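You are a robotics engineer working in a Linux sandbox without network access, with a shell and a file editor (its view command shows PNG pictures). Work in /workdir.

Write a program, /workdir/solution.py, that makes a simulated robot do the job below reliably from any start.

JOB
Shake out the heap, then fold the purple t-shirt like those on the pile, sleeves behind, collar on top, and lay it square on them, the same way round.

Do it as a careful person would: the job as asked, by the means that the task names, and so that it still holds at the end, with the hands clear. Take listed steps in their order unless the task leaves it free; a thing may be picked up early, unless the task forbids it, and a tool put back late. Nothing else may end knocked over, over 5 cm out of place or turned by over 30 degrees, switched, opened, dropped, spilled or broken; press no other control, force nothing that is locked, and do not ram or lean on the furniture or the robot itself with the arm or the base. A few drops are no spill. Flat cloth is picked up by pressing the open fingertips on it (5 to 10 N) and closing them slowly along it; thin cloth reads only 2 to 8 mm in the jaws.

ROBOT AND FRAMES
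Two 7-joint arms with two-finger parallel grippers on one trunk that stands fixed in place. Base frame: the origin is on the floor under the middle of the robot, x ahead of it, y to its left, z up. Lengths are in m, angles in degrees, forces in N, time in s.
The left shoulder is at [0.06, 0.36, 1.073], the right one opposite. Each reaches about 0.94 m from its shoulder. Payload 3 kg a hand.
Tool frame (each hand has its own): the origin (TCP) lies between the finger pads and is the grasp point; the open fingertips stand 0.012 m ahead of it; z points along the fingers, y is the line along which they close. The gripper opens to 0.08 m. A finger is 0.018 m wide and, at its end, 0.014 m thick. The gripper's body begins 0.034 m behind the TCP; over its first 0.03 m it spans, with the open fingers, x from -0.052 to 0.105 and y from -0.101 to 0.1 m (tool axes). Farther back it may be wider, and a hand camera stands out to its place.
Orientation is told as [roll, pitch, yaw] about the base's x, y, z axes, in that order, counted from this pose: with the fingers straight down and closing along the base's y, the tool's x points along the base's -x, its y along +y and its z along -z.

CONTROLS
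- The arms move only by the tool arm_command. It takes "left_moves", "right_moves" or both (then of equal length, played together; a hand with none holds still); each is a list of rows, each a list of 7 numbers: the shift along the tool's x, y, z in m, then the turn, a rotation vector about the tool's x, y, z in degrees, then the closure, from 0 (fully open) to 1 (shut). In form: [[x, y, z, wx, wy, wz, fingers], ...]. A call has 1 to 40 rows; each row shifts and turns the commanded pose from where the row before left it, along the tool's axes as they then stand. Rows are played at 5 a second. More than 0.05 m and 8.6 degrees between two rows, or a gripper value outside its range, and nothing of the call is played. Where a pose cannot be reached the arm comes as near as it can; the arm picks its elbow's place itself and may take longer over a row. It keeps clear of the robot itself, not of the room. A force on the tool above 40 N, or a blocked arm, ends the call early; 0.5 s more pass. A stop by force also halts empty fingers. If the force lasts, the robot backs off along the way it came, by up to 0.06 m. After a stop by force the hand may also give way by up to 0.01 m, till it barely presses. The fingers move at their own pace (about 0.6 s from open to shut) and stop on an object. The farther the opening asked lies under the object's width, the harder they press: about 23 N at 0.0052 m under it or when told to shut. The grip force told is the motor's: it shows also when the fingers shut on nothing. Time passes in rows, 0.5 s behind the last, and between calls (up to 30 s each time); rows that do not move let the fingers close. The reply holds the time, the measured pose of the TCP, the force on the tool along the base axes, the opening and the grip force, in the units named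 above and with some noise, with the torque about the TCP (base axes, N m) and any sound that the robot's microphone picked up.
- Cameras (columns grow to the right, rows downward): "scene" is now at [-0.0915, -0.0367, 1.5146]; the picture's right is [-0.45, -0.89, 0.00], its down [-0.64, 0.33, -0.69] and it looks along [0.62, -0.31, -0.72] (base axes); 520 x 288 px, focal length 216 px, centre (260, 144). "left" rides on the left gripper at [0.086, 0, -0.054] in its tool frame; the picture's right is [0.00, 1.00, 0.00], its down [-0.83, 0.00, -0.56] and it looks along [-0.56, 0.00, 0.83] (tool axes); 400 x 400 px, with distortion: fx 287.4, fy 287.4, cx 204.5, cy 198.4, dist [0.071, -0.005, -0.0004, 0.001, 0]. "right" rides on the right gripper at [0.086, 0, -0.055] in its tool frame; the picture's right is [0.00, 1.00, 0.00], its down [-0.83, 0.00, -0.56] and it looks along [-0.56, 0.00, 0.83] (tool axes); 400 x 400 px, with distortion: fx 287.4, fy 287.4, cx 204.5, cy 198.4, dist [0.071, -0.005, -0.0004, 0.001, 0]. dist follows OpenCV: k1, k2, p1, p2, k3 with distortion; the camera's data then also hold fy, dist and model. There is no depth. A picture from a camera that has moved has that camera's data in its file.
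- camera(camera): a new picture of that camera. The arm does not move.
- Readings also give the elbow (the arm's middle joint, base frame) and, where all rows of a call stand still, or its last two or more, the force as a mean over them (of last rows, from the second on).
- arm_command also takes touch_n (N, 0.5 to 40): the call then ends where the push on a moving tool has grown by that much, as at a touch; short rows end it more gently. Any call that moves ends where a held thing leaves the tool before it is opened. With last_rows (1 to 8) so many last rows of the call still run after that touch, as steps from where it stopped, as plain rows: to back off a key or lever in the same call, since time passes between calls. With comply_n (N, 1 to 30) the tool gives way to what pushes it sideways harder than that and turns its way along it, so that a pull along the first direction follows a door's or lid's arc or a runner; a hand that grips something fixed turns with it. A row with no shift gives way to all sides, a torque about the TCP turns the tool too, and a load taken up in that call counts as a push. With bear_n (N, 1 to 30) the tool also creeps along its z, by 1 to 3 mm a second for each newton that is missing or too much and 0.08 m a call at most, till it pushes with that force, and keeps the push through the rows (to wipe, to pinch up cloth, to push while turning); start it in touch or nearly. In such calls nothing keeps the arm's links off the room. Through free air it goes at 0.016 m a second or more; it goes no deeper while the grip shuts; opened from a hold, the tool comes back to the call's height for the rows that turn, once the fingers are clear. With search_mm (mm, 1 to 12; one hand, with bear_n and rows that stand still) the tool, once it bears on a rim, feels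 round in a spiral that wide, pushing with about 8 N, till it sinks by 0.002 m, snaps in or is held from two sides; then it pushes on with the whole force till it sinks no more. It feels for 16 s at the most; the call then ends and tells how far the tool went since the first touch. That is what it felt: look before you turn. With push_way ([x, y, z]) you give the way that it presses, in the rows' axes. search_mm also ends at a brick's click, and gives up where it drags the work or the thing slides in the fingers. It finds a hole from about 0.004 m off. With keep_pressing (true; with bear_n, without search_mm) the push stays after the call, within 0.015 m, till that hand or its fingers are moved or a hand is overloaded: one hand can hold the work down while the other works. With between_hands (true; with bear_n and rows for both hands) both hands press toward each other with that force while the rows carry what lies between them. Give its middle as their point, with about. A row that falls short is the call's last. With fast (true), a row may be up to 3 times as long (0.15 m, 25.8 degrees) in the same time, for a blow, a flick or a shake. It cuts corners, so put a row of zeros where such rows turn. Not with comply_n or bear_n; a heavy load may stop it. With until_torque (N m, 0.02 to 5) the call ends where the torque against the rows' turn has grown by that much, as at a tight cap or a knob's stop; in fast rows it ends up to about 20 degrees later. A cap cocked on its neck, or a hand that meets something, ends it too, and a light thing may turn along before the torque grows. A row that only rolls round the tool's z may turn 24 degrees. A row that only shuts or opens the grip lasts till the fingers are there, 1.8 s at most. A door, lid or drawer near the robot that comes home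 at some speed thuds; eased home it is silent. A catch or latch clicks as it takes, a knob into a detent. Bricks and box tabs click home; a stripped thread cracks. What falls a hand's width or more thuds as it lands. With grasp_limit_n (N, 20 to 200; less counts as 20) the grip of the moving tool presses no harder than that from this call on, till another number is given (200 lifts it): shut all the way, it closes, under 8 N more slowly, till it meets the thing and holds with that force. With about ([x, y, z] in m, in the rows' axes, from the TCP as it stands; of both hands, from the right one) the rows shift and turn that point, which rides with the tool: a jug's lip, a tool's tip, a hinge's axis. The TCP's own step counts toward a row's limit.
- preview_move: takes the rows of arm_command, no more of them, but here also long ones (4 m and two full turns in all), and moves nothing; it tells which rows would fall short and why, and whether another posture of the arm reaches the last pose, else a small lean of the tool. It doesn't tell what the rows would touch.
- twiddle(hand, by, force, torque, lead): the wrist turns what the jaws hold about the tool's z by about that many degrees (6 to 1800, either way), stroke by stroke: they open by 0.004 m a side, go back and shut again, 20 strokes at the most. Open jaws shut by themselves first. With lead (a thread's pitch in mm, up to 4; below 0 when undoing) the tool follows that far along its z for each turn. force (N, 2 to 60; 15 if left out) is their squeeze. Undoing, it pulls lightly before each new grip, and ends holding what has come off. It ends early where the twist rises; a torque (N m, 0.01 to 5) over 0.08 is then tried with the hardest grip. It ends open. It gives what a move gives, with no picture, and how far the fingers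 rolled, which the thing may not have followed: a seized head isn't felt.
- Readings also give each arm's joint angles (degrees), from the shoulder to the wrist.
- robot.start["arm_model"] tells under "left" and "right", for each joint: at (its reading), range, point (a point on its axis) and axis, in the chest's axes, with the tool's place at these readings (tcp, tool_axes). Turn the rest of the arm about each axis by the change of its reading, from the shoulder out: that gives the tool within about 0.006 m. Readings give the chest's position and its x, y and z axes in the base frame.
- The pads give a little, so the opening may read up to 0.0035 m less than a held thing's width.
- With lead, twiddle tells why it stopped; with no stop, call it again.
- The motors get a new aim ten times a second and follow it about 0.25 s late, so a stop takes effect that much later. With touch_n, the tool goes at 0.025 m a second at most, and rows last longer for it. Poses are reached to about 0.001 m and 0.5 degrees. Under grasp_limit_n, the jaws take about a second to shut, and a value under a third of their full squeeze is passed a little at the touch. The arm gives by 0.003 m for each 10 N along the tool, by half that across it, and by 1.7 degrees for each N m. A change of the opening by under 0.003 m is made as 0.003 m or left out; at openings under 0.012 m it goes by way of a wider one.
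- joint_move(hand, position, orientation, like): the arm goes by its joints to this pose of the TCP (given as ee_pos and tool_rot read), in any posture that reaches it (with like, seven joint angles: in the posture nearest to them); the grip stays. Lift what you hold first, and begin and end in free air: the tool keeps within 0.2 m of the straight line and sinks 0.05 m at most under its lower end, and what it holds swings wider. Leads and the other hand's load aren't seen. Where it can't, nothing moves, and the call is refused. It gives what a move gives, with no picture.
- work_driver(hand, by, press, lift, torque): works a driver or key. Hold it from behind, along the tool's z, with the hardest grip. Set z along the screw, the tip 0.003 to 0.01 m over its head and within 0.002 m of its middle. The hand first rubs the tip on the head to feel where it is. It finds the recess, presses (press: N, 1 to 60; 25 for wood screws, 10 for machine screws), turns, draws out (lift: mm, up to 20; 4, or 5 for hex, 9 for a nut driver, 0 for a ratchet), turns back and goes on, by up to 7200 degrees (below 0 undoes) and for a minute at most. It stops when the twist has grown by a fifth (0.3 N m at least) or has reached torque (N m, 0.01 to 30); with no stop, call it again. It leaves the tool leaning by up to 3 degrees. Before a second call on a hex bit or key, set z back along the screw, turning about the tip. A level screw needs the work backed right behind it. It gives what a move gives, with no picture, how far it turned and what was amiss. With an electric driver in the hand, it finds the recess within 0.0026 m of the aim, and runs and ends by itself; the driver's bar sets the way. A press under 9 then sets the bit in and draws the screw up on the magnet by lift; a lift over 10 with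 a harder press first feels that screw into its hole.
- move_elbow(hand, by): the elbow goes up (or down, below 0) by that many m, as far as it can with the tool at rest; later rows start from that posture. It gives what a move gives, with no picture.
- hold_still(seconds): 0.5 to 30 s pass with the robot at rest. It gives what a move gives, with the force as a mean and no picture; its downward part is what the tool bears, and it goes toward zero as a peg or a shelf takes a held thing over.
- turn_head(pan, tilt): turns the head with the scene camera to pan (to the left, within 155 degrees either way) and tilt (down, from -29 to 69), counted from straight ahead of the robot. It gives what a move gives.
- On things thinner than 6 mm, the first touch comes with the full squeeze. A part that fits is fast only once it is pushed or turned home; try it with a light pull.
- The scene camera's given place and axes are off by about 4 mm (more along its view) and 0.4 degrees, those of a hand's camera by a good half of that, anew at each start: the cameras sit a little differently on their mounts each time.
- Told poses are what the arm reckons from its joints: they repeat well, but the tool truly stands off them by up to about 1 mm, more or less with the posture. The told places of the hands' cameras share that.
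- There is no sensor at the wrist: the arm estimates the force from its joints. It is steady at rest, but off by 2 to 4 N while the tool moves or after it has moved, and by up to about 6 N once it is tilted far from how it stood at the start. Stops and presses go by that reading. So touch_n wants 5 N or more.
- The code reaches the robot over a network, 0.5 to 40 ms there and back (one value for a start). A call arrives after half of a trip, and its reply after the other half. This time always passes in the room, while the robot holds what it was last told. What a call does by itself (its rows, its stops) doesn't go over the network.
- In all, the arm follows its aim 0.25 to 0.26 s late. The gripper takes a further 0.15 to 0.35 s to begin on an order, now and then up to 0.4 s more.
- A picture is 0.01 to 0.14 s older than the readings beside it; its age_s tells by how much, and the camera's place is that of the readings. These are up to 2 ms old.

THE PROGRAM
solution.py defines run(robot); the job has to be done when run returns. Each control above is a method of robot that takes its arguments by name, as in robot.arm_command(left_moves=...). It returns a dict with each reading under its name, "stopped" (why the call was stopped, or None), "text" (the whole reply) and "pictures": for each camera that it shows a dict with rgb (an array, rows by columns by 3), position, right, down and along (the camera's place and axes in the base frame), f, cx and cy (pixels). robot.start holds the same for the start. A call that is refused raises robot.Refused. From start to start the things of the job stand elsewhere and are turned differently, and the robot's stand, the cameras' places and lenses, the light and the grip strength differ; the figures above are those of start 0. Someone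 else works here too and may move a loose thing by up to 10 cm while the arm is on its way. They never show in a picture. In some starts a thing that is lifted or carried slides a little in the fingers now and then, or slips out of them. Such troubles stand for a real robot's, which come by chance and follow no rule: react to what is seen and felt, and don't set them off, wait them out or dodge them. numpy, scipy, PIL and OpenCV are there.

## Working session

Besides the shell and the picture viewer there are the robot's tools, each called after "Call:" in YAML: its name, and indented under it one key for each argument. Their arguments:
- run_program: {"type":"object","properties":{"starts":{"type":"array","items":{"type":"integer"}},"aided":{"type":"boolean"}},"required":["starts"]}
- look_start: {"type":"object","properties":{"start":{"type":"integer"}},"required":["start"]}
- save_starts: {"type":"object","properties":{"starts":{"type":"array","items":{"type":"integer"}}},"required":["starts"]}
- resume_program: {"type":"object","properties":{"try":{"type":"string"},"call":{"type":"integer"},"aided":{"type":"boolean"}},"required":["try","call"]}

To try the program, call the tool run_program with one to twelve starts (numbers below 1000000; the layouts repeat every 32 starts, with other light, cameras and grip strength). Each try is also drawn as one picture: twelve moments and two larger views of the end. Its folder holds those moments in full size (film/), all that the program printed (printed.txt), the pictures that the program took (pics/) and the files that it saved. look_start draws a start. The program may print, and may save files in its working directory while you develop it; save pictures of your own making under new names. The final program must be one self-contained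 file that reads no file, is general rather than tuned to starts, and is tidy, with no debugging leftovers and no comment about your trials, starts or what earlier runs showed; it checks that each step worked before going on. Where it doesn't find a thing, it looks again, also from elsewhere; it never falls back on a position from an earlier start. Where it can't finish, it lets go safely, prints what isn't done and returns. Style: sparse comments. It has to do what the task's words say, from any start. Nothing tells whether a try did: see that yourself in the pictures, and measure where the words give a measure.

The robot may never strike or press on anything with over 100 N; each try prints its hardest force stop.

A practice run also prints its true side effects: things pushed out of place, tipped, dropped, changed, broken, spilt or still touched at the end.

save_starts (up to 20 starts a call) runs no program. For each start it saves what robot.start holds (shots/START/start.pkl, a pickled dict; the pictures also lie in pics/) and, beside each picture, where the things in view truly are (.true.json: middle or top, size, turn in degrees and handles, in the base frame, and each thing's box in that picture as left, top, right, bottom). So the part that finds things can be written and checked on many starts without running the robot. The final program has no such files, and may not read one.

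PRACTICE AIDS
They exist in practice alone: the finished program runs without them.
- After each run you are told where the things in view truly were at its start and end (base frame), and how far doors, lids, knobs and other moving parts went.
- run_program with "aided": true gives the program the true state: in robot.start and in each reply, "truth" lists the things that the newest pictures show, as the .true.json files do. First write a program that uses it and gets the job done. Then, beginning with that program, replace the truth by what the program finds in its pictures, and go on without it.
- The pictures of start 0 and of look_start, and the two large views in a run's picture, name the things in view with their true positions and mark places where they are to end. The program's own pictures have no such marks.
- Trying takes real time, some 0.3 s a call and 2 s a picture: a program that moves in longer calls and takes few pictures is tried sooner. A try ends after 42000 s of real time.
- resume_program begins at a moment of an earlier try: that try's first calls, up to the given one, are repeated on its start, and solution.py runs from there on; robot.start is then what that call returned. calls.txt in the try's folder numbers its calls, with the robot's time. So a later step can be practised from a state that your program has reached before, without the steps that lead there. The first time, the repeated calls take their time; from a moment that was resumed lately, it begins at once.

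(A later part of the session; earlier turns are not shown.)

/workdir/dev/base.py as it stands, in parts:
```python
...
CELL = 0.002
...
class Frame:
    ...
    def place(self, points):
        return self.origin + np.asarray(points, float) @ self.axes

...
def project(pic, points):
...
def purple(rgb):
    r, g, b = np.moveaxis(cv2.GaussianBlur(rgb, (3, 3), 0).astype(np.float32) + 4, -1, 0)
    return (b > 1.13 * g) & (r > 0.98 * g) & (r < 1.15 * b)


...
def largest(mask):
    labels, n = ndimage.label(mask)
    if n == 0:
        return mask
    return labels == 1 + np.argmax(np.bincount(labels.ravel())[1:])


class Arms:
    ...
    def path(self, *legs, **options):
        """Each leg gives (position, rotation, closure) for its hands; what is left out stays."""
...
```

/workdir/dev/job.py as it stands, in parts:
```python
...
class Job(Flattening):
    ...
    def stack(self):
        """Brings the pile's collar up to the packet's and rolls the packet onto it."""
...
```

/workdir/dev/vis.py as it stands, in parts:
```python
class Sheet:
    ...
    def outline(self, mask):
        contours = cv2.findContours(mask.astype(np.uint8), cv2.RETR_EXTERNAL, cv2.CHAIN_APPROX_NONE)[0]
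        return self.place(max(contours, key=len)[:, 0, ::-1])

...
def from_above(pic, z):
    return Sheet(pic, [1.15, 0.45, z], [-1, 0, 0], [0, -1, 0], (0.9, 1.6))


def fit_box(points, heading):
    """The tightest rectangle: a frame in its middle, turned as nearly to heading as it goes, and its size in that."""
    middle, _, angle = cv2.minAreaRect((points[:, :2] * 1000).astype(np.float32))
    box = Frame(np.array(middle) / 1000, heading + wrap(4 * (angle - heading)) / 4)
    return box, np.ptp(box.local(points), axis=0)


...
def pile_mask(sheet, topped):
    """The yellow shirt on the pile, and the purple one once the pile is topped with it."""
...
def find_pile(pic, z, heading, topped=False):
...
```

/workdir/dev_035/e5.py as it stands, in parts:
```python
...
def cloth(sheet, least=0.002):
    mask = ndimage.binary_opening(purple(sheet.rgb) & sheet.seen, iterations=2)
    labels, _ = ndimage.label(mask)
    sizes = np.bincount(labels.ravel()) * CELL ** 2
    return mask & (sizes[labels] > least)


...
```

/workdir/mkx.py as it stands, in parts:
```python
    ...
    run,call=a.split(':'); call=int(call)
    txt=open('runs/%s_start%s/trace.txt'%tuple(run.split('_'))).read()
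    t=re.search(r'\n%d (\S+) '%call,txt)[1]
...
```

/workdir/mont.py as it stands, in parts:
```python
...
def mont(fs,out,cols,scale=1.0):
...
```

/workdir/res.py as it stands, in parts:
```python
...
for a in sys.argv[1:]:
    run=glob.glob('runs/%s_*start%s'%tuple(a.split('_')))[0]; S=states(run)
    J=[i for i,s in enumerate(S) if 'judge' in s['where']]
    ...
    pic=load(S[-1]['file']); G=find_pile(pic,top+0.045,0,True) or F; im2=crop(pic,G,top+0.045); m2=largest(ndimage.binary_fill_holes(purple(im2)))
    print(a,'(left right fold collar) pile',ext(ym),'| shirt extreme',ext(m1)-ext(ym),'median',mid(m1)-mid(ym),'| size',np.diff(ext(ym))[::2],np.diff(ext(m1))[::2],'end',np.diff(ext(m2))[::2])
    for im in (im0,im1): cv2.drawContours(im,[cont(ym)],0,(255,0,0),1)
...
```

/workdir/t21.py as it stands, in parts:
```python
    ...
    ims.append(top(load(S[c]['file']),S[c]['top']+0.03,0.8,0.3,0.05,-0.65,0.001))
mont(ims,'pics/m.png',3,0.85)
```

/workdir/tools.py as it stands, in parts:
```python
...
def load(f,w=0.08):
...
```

View /workdir/runs/035_start226/film.png

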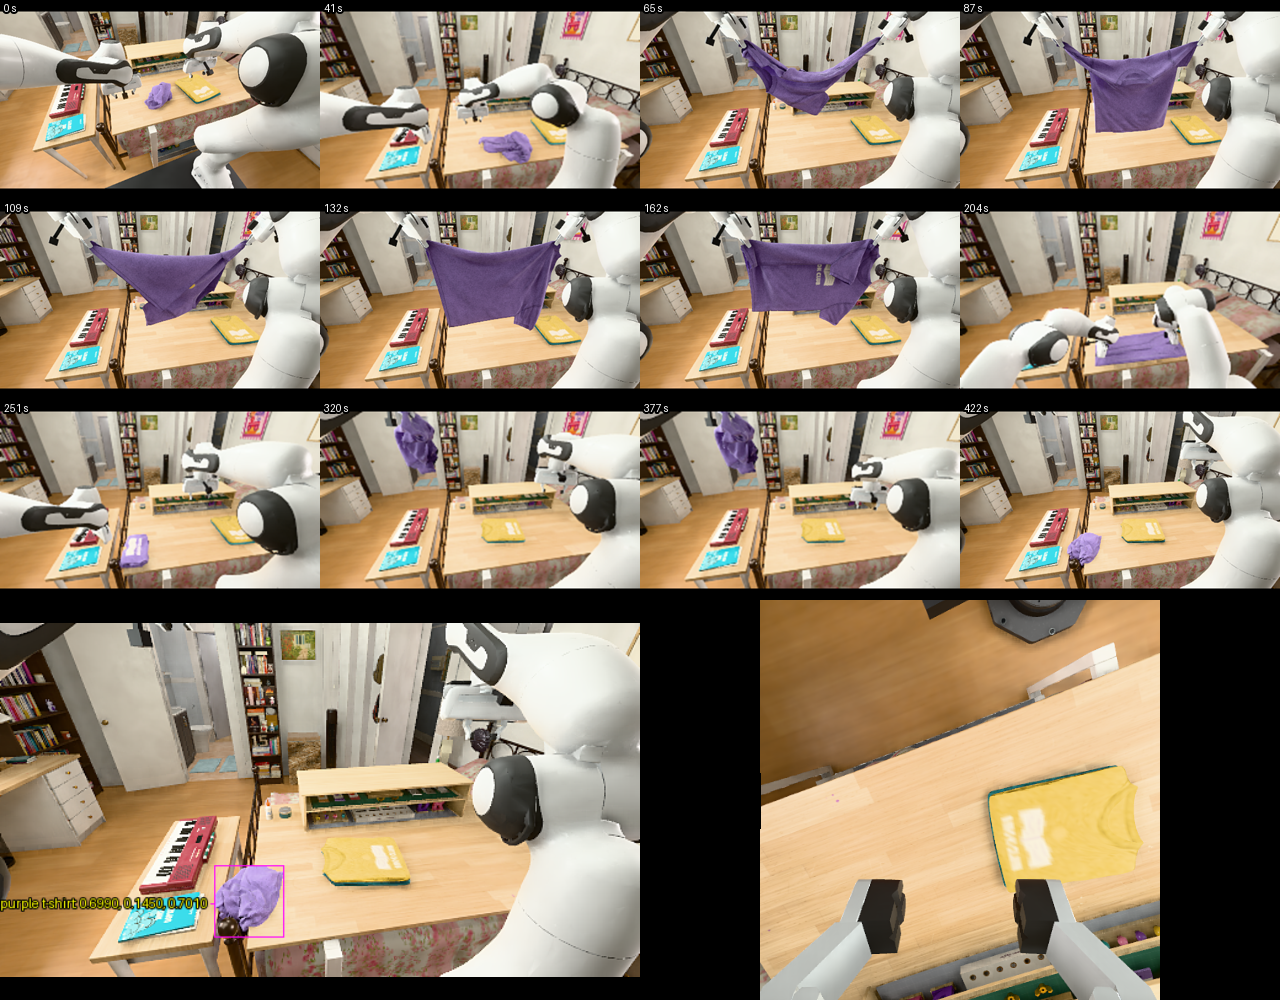

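```bash
cd /workdir && cat > t30.py <<'E'
from tools import *
r='runs/035_start226/pics/'
ims=[]
for n in (13,167,174,176,178,184,186,188,198,200,202,337):
    p=load(r+'%03d_right'%n)
    sh=from_above(p,0.75+0.036)
    m=pile_mask(sh,False)
    b,s=fit_box(sh.outline(m),0)
    print(n,m.sum()*CELL**2,b.origin,b.heading,s,np.round(p['tcp'],3))
    im=sh.rgb[...,::-1].copy(); im[~sh.seen]//=2
    cv2.drawContours(im,cv2.findContours(m.astype(np.uint8),0,1)[0],-1,(0,0,255),1)
    cv2.putText(im,str(n),(200,30),0,1,(0,0,255),2)
    ims.append(im[:,150:750])
mont(ims,'pics/m.png',4,0.7)
E
python3 t30.py; sed -n 120,150p runs/035_start226/calls.txt
```

```text
13 0.085584 [ 0.67900757 -0.84082642] -2.4895553588867188 [0.34020034 0.27087453] [ 0.596 -0.774  1.133]
167 0.060731999999999994 [ 0.67937659 -0.84194928] -1.7899093627929688 [0.34158325 0.2708053 ] [ 0.594 -0.777  1.13 ]
174 0.012 [ 0.67304144 -0.57204523] -2.4895553588867188 [0.09643064 0.19373002] [ 0.497 -0.545  1.133]
176 0.036844 [ 0.55283917 -0.56949481] -3.310943603515625 [0.34283175 0.26671109] [ 0.482 -0.538  1.252]
178 0.054868 [ 0.55173553 -0.5714657 ] -2.2724533081054688 [0.34233375 0.26715482] [ 0.465 -0.531  1.372]
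184 0.01094 [ 0.77042316 -0.26088464] -11.309928894042969 [0.16512979 0.09648914] [ 0.72  -0.384  1.132]
186 0.010936 [ 0.76699243 -0.26249847] -11.48199462890625 [0.16708784 0.09588564] [ 0.685 -0.383  1.251]
188 0.01228 [ 0.73409918 -0.47059351] -10.840301513671875 [0.26764773 0.16529464] [ 0.63  -0.381  1.372]
198 0.008043999999999999 [ 0.62982703 -0.47057446] 16.927513122558594 [0.10032597 0.18784084] [ 0.499 -0.547  1.132]
200 0.008104 [ 0.65596649 -0.46052356] -10.007980346679688 [0.11828988 0.1572178 ] [ 0.483 -0.542  1.251]
202 0.016148 [ 0.68361871 -0.43170328] -14.697319030761719 [0.16941665 0.22206203] [ 0.467 -0.533  1.372]
337 0.017744 [ 0.68782019 -0.4261123 ] -12.994621276855469 [0.17119304 0.23265464] [ 0.467 -0.533  1.372]
120 211.2 s camera
121 215.3 s arm_command
122 218.3 s arm_command
123 220.2 s arm_command
124 223.1 s arm_command
125 223.1 s camera
126 227.5 s arm_command
127 229.2 s arm_command
128 231.3 s arm_command
129 231.3 s camera
130 231.3 s camera
131 234.5 s arm_command
132 237.3 s arm_command
133 240.3 s arm_command
134 242.6 s arm_command
135 245.1 s arm_command
136 247.4 s arm_command
137 248.8 s joint_move
138 248.8 s camera
139 248.8 s camera
140 251.1 s arm_command
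141 253.0 s arm_command
142 253.0 s camera
143 254.9 s arm_command
144 257.2 s arm_command
145 263.5 s arm_command
146 264.2 s arm_command
147 265.7 s arm_command
148 265.7 s camera
149 266.7 s arm_command
150 266.7 s camera
```

View /workdir/pics/m.png

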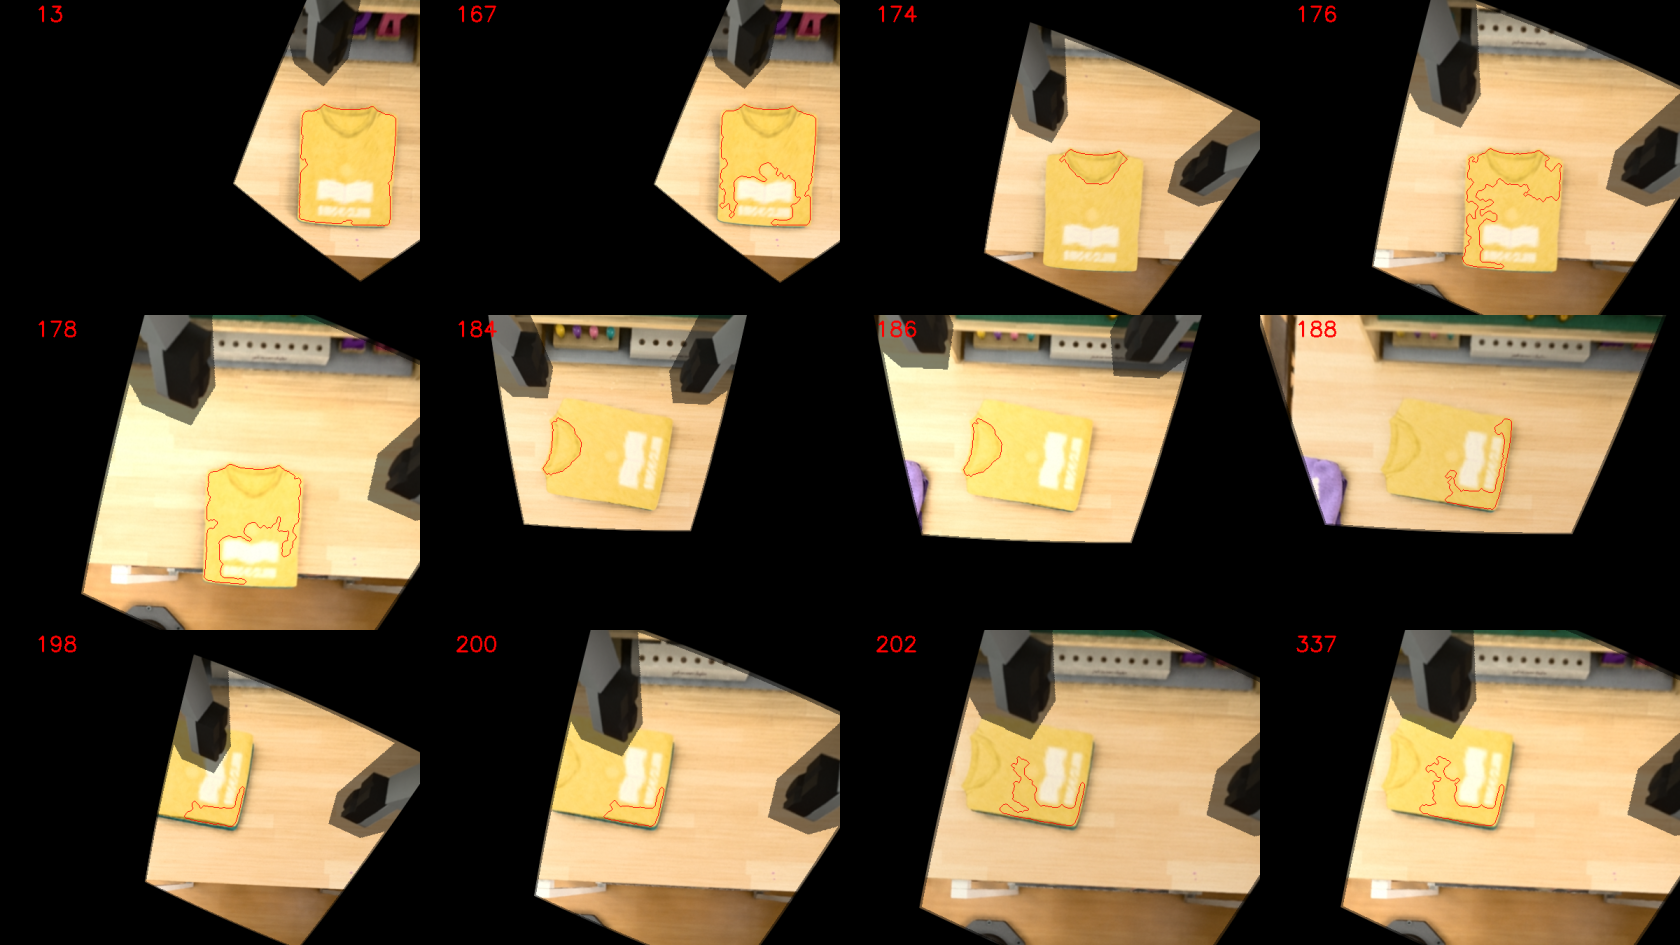

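```bash
cd /workdir && cat > fin.py <<'E'
from tools import *
import os,re
def files(run):
    return sorted(glob.glob(run+'/pics/*.png'),key=lambda f:int(os.path.basename(f).split('_')[0]))[3:]
def num(f): return int(os.path.basename(f).split('_')[0])
def judges(run):
    fs=files(run)
    return [i for i in range(len(fs)-1) if 'right' in fs[i] and 'right' in fs[i+1] and num(fs[i+1])==num(fs[i])+1]
TOP={215:.741,216:.741,217:.740,218:.744,219:.750,220:.737,221:.742,222:.751,223:.748,226:.750,229:.734,234:.741}
if __name__=='__main__':
    for s in TOP:
        run='runs/035_start%d'%s; fs=files(run)
        print(s,[fs[i][-13:] for i in judges(run)])
E
python3 fin.py; ls runs/035_start220/pics/*.png | tr '\n' ' ' | sed 's#runs/035_start220/pics/##g; s/.png//g; s/_scene/s/g; s/_left/l/g; s/_right/r/g'
```

```text
215 ['212_right.png', '224_right.png', '447_right.png', '459_right.png', '718_right.png']
216 ['177_right.png']
217 ['204_right.png']
218 ['165_right.png', '178_right.png', '375_right.png']
219 ['212_right.png', '224_right.png', '395_right.png']
220 ['713_right.png']
221 ['194_right.png']
222 ['208_right.png']
223 ['257_right.png']
226 []
229 ['198_right.png', '387_right.png', '399_right.png', '569_right.png']
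234 ['194_right.png', '207_right.png', '211_right.png', '428_right.png']
000l 000r 000s 002l 007r 012r 014l 015r 021s 025r 031s 033l 039s 041s 043s 049r 055s 057l 063s 065s 067s 069s 074r 079s 081l 086s 088s 090s 092s 098r 103s 105l 110s 112s 114s 116s 120r 125s 127s 129s 131s 135l 140s 142s 144s 146s 150r 155s 157s 164l 165r 173s 175s 179l 180r 188l 189r 190s 194s 199l 200r 208l 209r 211l 212r 217s 220r 224s 227r 231s 233l 237s 239s 241s 243s 247r 251s 253l 257s 259s 261s 263s 265s 270r 275s 277s 279s 281s 285l 286r 290s 292s 296l 297r 304s 306s 311l 312r 320l 321r 322s 326s 331l 332r 340l 341r 343l 344r 349l 350r 355s 358r 362s 364l 368s 370s 372s 374s 376s 380r 384s 386s 388s 392l 396s 398s 400s 402s 407r 411s 413s 417l 418r 423s 425s 429l 430r 437l 438r 439s 444s 448l 449r 457l 458r 461l 462r 467s 470r 474s 476l 480s 482s 484s 486s 488s 493r 497s 499l 503s 505s 507s 509s 513r 517s 519s 521s 526l 527r 531s 533s 537l 538r 545l 546r 547s 551s 555l 556r 564l 565r 568l 569r 573s 576r 580s 582l 586s 588s 590s 592s 596r 600s 602s 604s 608l 612s 614s 616s 618s 622r 626s 628s 633l 634r 639s 641s 645l 646r 653l 654r 655s 659s 663l 664r 673l 674r 677r 683r 689r 695r 698r 701r 704l 705r 713r 714r 716r 721r 726r 729r 
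```

View /workdir/runs/035_start220/film.png

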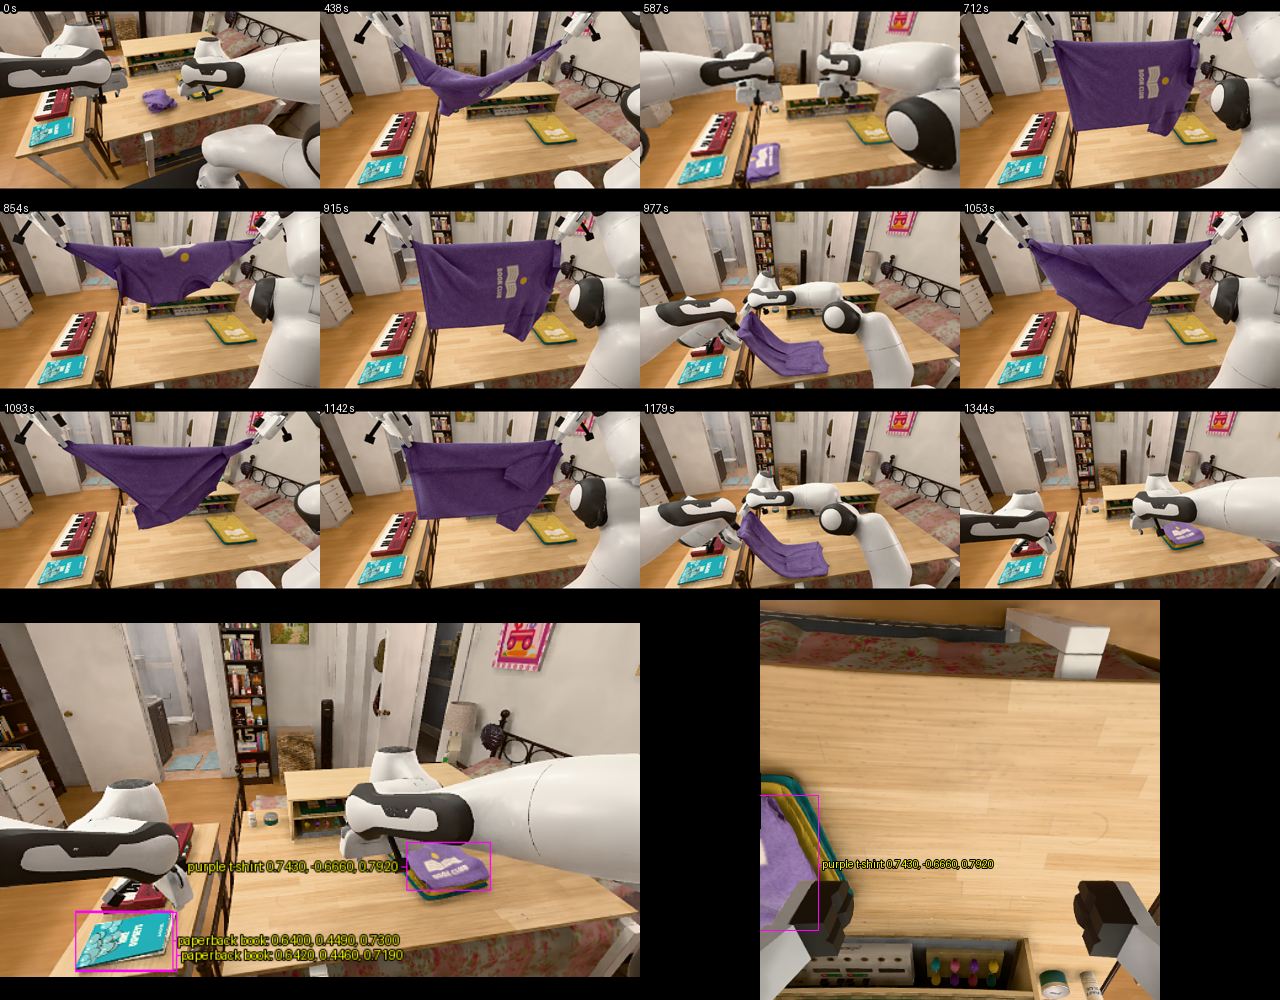

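```bash
cd /workdir && cat >> fin.py <<'E'
def both(run,n,z):
    ps=[load(run+'/pics/%03d_left'%n),load(run+'/pics/%03d_right'%(n+1))]
    sheets=[from_above(p,z) for p in ps]; sheet=sheets[0]
    places = sheet.place(np.moveaxis(np.indices(sheet.seen.shape), 0, -1))
    far = [np.linalg.norm(places - p['tcp'], axis=-1) + 9 * ~s.seen for p, s in zip(ps, sheets)]
    sheet.rgb = np.choose(np.argmin(far, 0)[..., None], [s.rgb for s in sheets])
    sheet.seen = (np.min(far, 0) < 9)&(places[...,0]<1.0)
    return sheet
E
cat > t31.py <<'E'
from fin import *
ims=[]
for n in (208,340,457,564,673,704):
    sh=both('runs/035_start220',n,.737+.025); m=cloth(sh)
    im=sh.rgb[...,::-1].copy(); i2=im.copy(); i2[m]//=2
    r,c=np.argwhere(m).mean(0).astype(int)
    ims+= [x[r-100:r+100,c-80:c+80] for x in (im,i2)]
    g=sh.rgb[...,1]; print(n,np.median(g[m]),np.percentile(g[ndimage.binary_fill_holes(m)&~m],[10,50,90]) if (ndimage.binary_fill_holes(m)&~m).any() else None,(ndimage.binary_fill_holes(m)&~m).sum())
mont(ims,'pics/m.png',6,1.7)
E
python3 t31.py
```

```text
208 130.0 None 0
340 125.0 [142. 232. 245.] 3837
457 115.0 None 0
564 127.0 None 0
673 127.0 [151. 234. 247.] 3704
704 120.0 [139. 221. 234.] 3767
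```

View /workdir/pics/m.png

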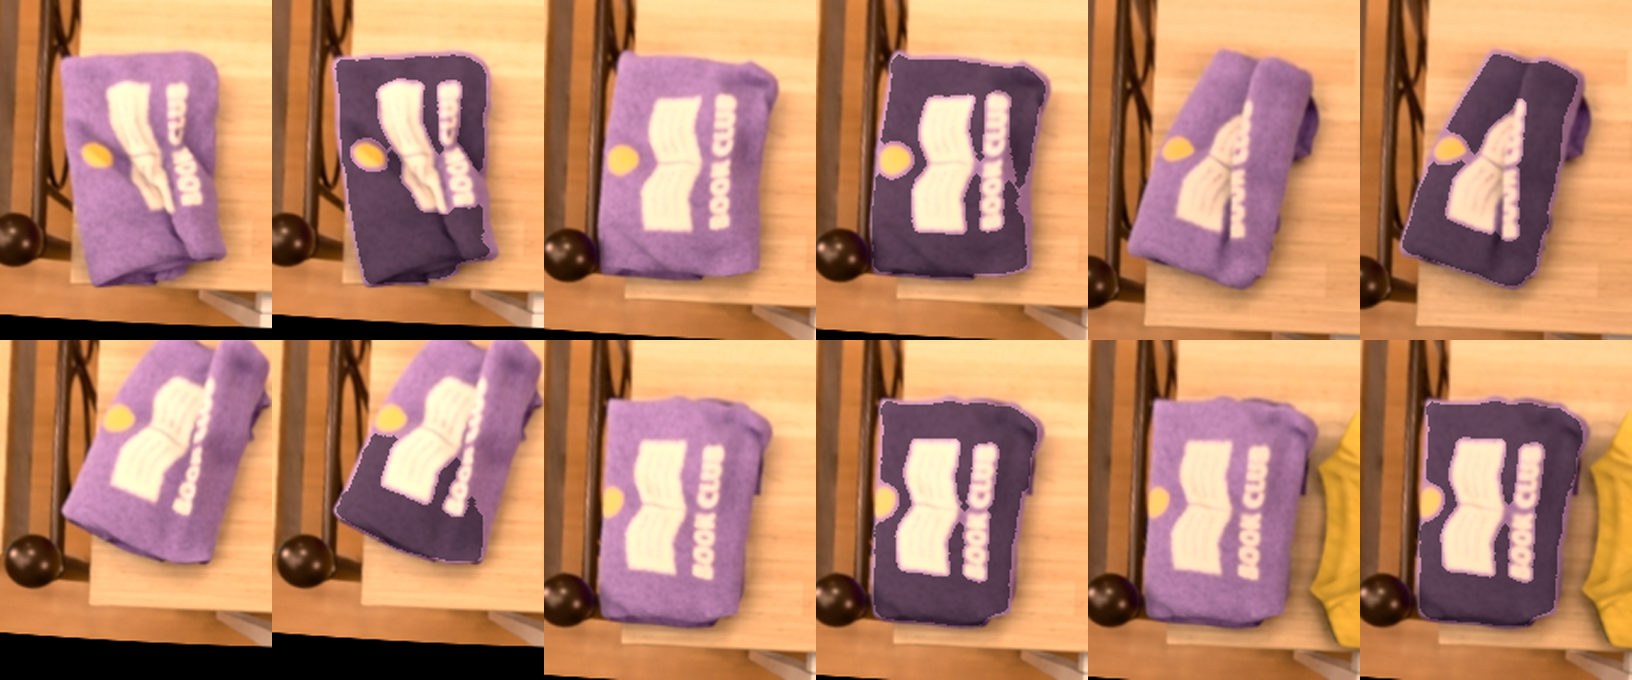

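```bash
cd /workdir && cat > res2.py <<'E'
from fin import *
def crop(pic,F,z,res=0.001):
    U,V=np.meshgrid(np.arange(0.24,-0.24,-res),np.arange(-0.2,0.2,res),indexing='ij')
    P=np.dstack([F.place(np.stack([U,V],-1)),U*0+z]); uv=project(pic,P).astype(np.float32)
    return cv2.remap(pic['rgb'],uv[...,0],uv[...,1],cv2.INTER_CUBIC)
def cont(m): return max(cv2.findContours(m.astype(np.uint8),cv2.RETR_EXTERNAL,cv2.CHAIN_APPROX_NONE)[0],key=len)
def ext(m):
    if not m.any(): return np.zeros(4,int)
    r,c=np.nonzero(m); return np.array([c.min()-200,c.max()-200,240-r.max(),240-r.min()])
def mid(m):
    rows=[np.nonzero(x)[0] for x in m[120:380]]; cols=[np.nonzero(x)[0] for x in m.T[100:300]]
    return np.round([np.median([x[0] for x in rows if len(x)])-200,np.median([x[-1] for x in rows if len(x)])-200,240-np.median([x[-1] for x in cols if len(x)]),240-np.median([x[0] for x in cols if len(x)])])
if __name__=='__main__':
  ims=[]
  for a in sys.argv[1:]:
    run=glob.glob('runs/%s_*start%s'%tuple(a.split('_')))[0]; fs=files(run); top=TOP[int(a.split('_')[1])]
    J=[j for j in judges(run) if 'left' in fs[j-2] and 'right' in fs[j-3] and num(fs[j-2])-num(fs[j-3])<6 and num(fs[j-3])-num(fs[j-4])>1]
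    for j in J:
        pic=load(fs[j-3]); F=find_pile(pic,top+0.036,90)
        if F is None: continue
        im0=crop(pic,F,top+0.029)
        r,g,bl=np.moveaxis(im0.astype(float)+8,-1,0); y=np.log(g/bl); y0=np.percentile(y,85)
        ym=largest(ndimage.binary_opening(ndimage.binary_fill_holes((y>y0-0.3)&(r>0.9*g)&(r<1.5*g)&(np.log(r/g)<0.4*y)&(abs(np.arange(400)-200)<146)),iterations=5))
        im1=crop(load(fs[j]),F,top+0.045); m1=largest(ndimage.binary_fill_holes(purple(im1)))
        print(a,num(fs[j]),'(left right fold collar) pile',ext(ym),'| shirt extreme',ext(m1)-ext(ym),'median',mid(m1)-mid(ym),'| size',np.diff(ext(ym))[::2],np.diff(ext(m1))[::2])
        cv2.drawContours(im1,[cont(ym)],0,(255,0,0),1)
        cv2.putText(im1,a+' %d %s'%(num(fs[j]),'ok' if j==J[-1] else 'REJ'),(3,470),0,0.7,(255,0,0),2)
        ims.append(im1[...,::-1].copy())
    pic=load(fs[-1]); G=find_pile(pic,top+0.045,0,True)
    if G: im2=crop(pic,G,top+0.045); cv2.putText(im2,a+' end',(3,470),0,0.7,(255,0,0),2); ims.append(im2[...,::-1].copy())
  mont(ims,'pics/m.png',6 if len(ims)>6 else 3,0.76 if len(ims)>6 else 1.2)
E
python3 res2.py 035_215 035_216 035_217 035_218 035_219 035_220; cp pics/m.png pics/m1.png;  python3 res2.py 035_221 035_222 035_223 035_229 035_234
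```

```text
Traceback (most recent call last):
  File "/workdir/res2.py", line 19, in <module>
    pic=load(fs[j-3]); F=find_pile(pic,top+0.036,90)
                         ~~~~~~~~~^^^^^^^^^^^^^^^^^^
  File "<string>", line 111, in find_pile
NameError: name 'dbg' is not defined
Traceback (most recent call last):
  File "/workdir/res2.py", line 19, in <module>
    pic=load(fs[j-3]); F=find_pile(pic,top+0.036,90)
                         ~~~~~~~~~^^^^^^^^^^^^^^^^^^
  File "<string>", line 111, in find_pile
NameError: name 'dbg' is not defined
```

View /workdir/pics/m1.png

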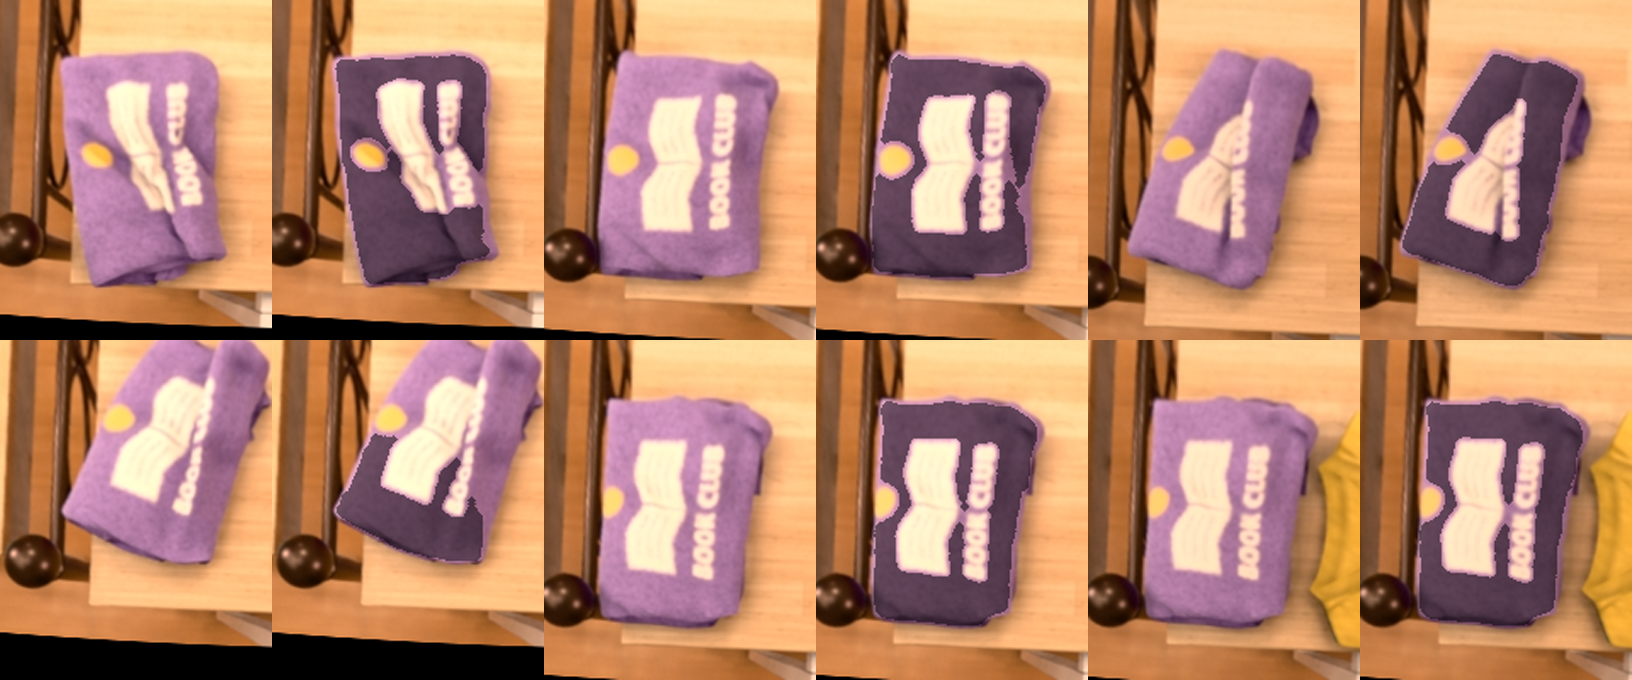

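View /workdir/pics/m.png

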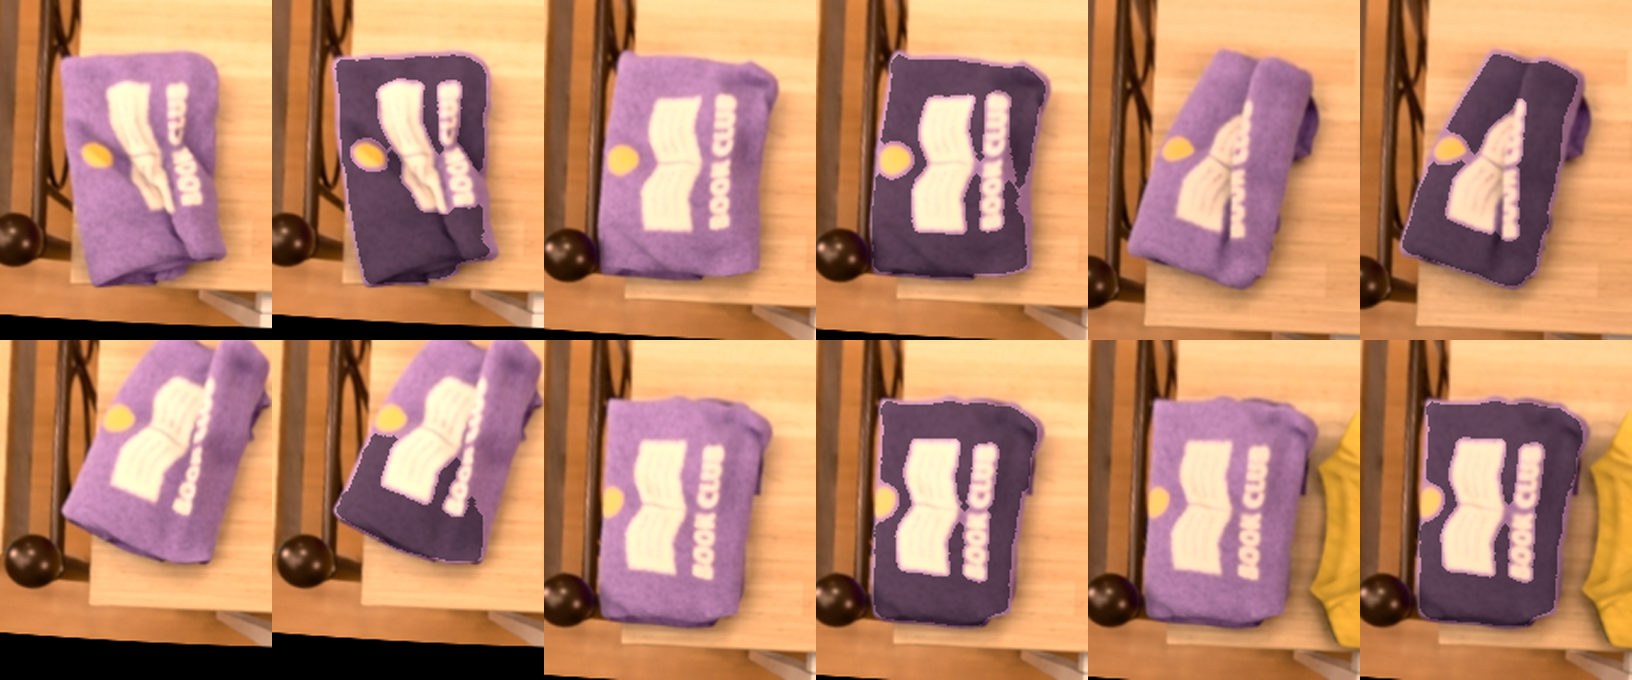

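```bash
cd /workdir && echo 'def dbg(*a): pass' >> tools.py && python3 res2.py 035_215 035_216 035_217 035_218 035_219 035_220 && cp pics/m.png pics/m1.png &&  python3 res2.py 035_221 035_222 035_223 035_229 035_234
```

```text
035_215 212 (left right fold collar) pile [-139  144 -180  181] | shirt extreme [-4 -4 18  8] median [-5. -9. 23. 14.] | size [283 361] [283 351]
035_215 447 (left right fold collar) pile [-139  143 -180  180] | shirt extreme [-2  4 27 10] median [-4. -3. 26. 14.] | size [282 360] [288 343]
035_215 718 (left right fold collar) pile [-140  143 -178  180] | shirt extreme [ 4 -5 18 15] median [ 4. -8. 20. 12.] | size [283 358] [274 355]
035_216 177 (left right fold collar) pile [-139  144 -179  187] | shirt extreme [ 7 13 -8 -2] median [ 9.  6. -8. -1.] | size [283 366] [289 372]
035_217 204 (left right fold collar) pile [-143  144 -178  181] | shirt extreme [-10  -1 -15  10] median [-8. -6. -1.  7.] | size [287 359] [296 384]
035_218 165 (left right fold collar) pile [-139  143 -177  180] | shirt extreme [  5  35 -16   0] median [  4.  14. -14. -16.] | size [282 357] [312 373]
035_218 375 (left right fold collar) pile [-139  143 -178  180] | shirt extreme [-5 29 -6  4] median [-2. 23. -2. -3.] | size [282 358] [316 368]
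035_219 212 (left right fold collar) pile [-141  143 -178  181] | shirt extreme [-6  6 24  5] median [-10.  -2.  30.   9.] | size [284 359] [296 340]
035_219 395 (left right fold collar) pile [-144  143 -178  181] | shirt extreme [12 14 16  7] median [ 8. 13. 17.  6.] | size [287 359] [289 350]
035_220 713 (left right fold collar) pile [-139  142 -177  181] | shirt extreme [ 1 16 -4 -3] median [ 8. 12.  7. -6.] | size [281 358] [296 359]
035_221 194 (left right fold collar) pile [-140  144 -179  181] | shirt extreme [13 18 -9  7] median [13. 15. -5.  4.] | size [284 360] [289 376]
035_222 208 (left right fold collar) pile [-136  143 -176  180] | shirt extreme [-12   9  -9   7] median [-11.  -4.   3.   5.] | size [279 356] [300 372]
035_223 257 (left right fold collar) pile [-139  143 -178  183] | shirt extreme [ 2 12 -9  6] median [ 6. -1. -8.  1.] | size [282 361] [292 376]
035_229 387 (left right fold collar) pile [-140  144 -179  181] | shirt extreme [-4 23 -4 12] median [12.  9. 16. -2.] | size [284 360] [311 376]
035_229 569 (left right fold collar) pile [-141  144 -179  181] | shirt extreme [ 0 16  0  0] median [ 5.  6.  1. -2.] | size [285 360] [301 360]
035_234 194 (left right fold collar) pile [-138  143 -178  180] | shirt extreme [-2  4  1 -5] median [ -3.  -6.   4. -12.] | size [281 358] [287 352]
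035_234 428 (left right fold collar) pile [-138  143 -178  180] | shirt extreme [-17  -4  10  12] median [-6. -8. 16. 15.] | size [281 358] [294 360]
```

View /workdir/pics/m1.png

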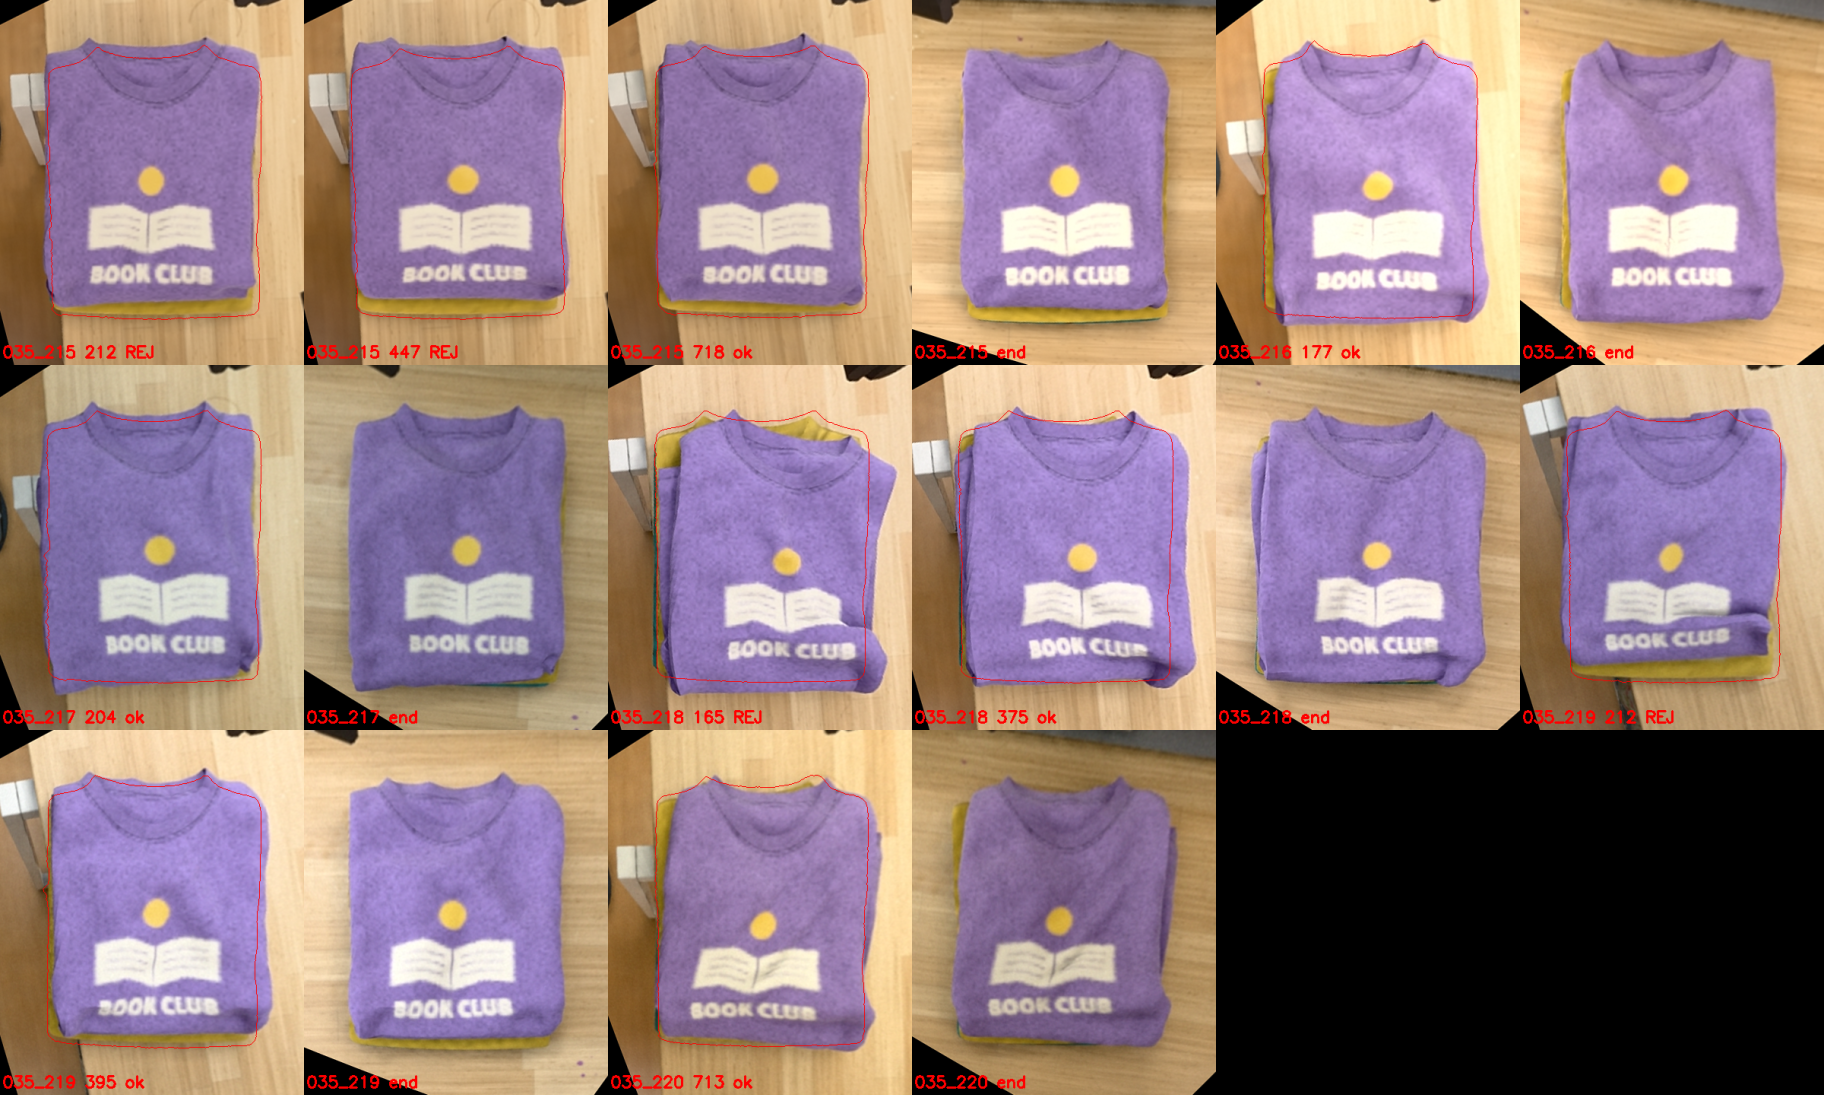

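View /workdir/pics/m.png

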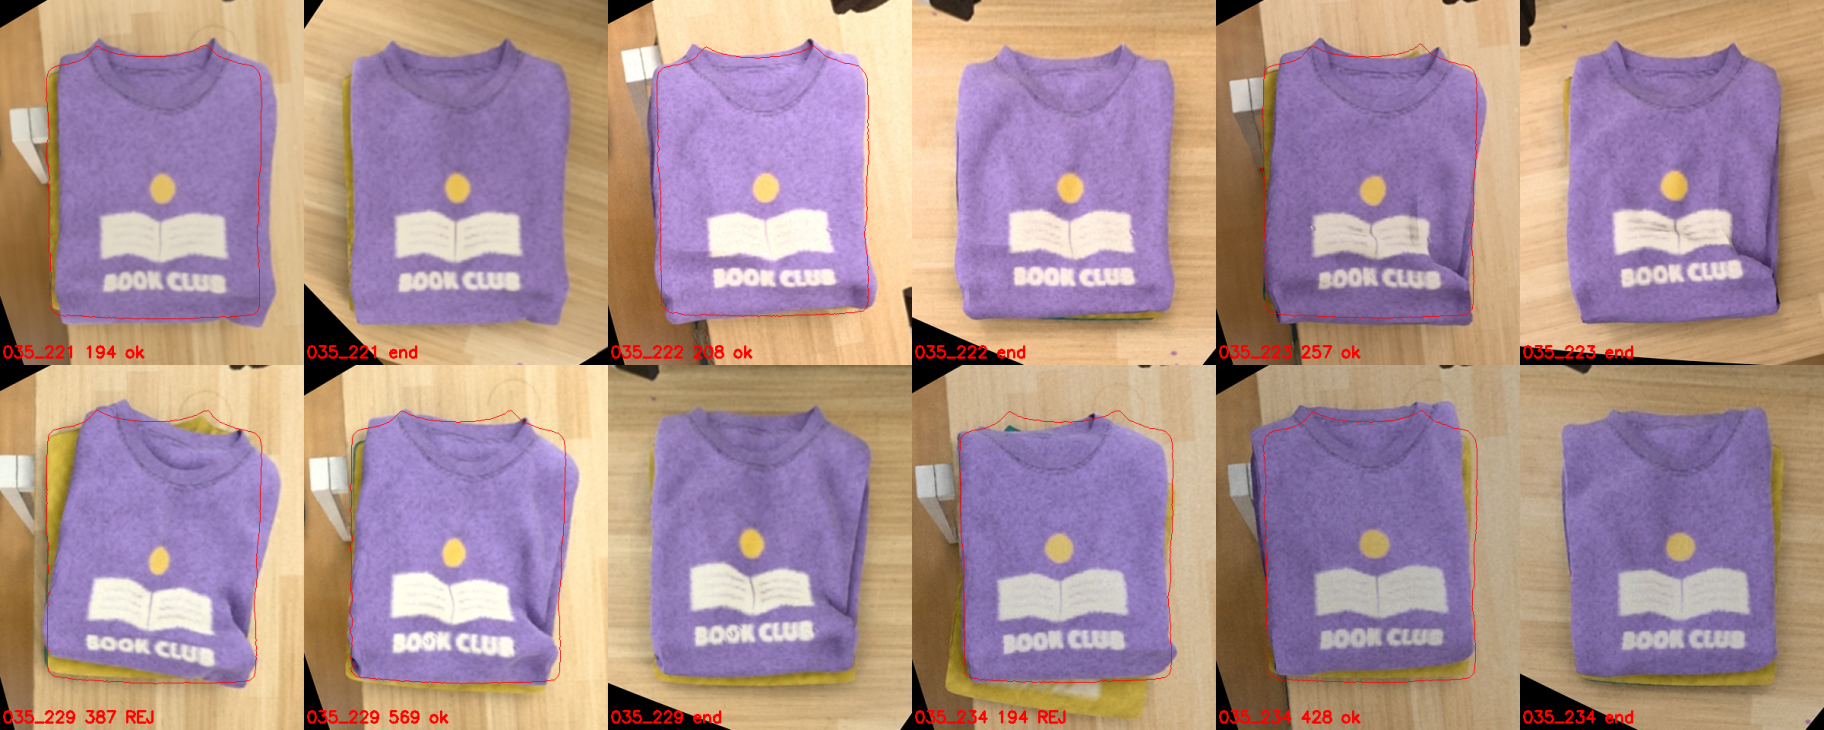

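```bash
cd /workdir && cat > st2.py <<'E'
from res2 import *
# stages before each judge: strip, packet, doubled, doubled with pile, result
ims=[]
for a in sys.argv[1:]:
    r,s,n=a.split('_'); run='runs/%s_start%s'%(r,s); fs=files(run); top=TOP[int(s)]
    j=[num(f) for f in fs].index(int(n))
    P=[num(fs[i]) for i in range(j) if 'left' in fs[i] and 'right' in fs[i+1] and num(fs[i+1])==num(fs[i])+1][-4:]
    for k,z in zip(P,(.008,.012,.025)):
        sh=both(run,k,top+z); m=cloth(sh); rr,c=np.argwhere(m).mean(0).astype(int); w=190 if z==.008 else 110 if z==.012 else 80
        ims.append(sh.rgb[rr-100:rr+100,c-w:c+w,::-1].copy())
    sh=from_above(load(fs[j]),top+.045); m=cloth(sh); rr,c=np.argwhere(m).mean(0).astype(int); ims.append(sh.rgb[rr-100:rr+100,c-110:c+110,::-1].copy())
    im=np.hstack([np.pad(x,((0,200-len(x)),(0,0),(0,0))) for x in ims[-4:]]); del ims[-4:]; cv2.putText(im,a,(3,15),0,0.5,(0,0,255),1); ims.append(im)
mont(ims,'pics/m.png',2 if len(ims)>4 else 1,1.0 if len(ims)>4 else 1.7)
E
python3 st2.py 035_218_165 035_218_375 035_219_212 035_223_257 035_229_387 035_229_569 035_220_713 035_234_194 035_215_212 035_215_447 035_221_194 035_217_204
```

```text
(no output)
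```

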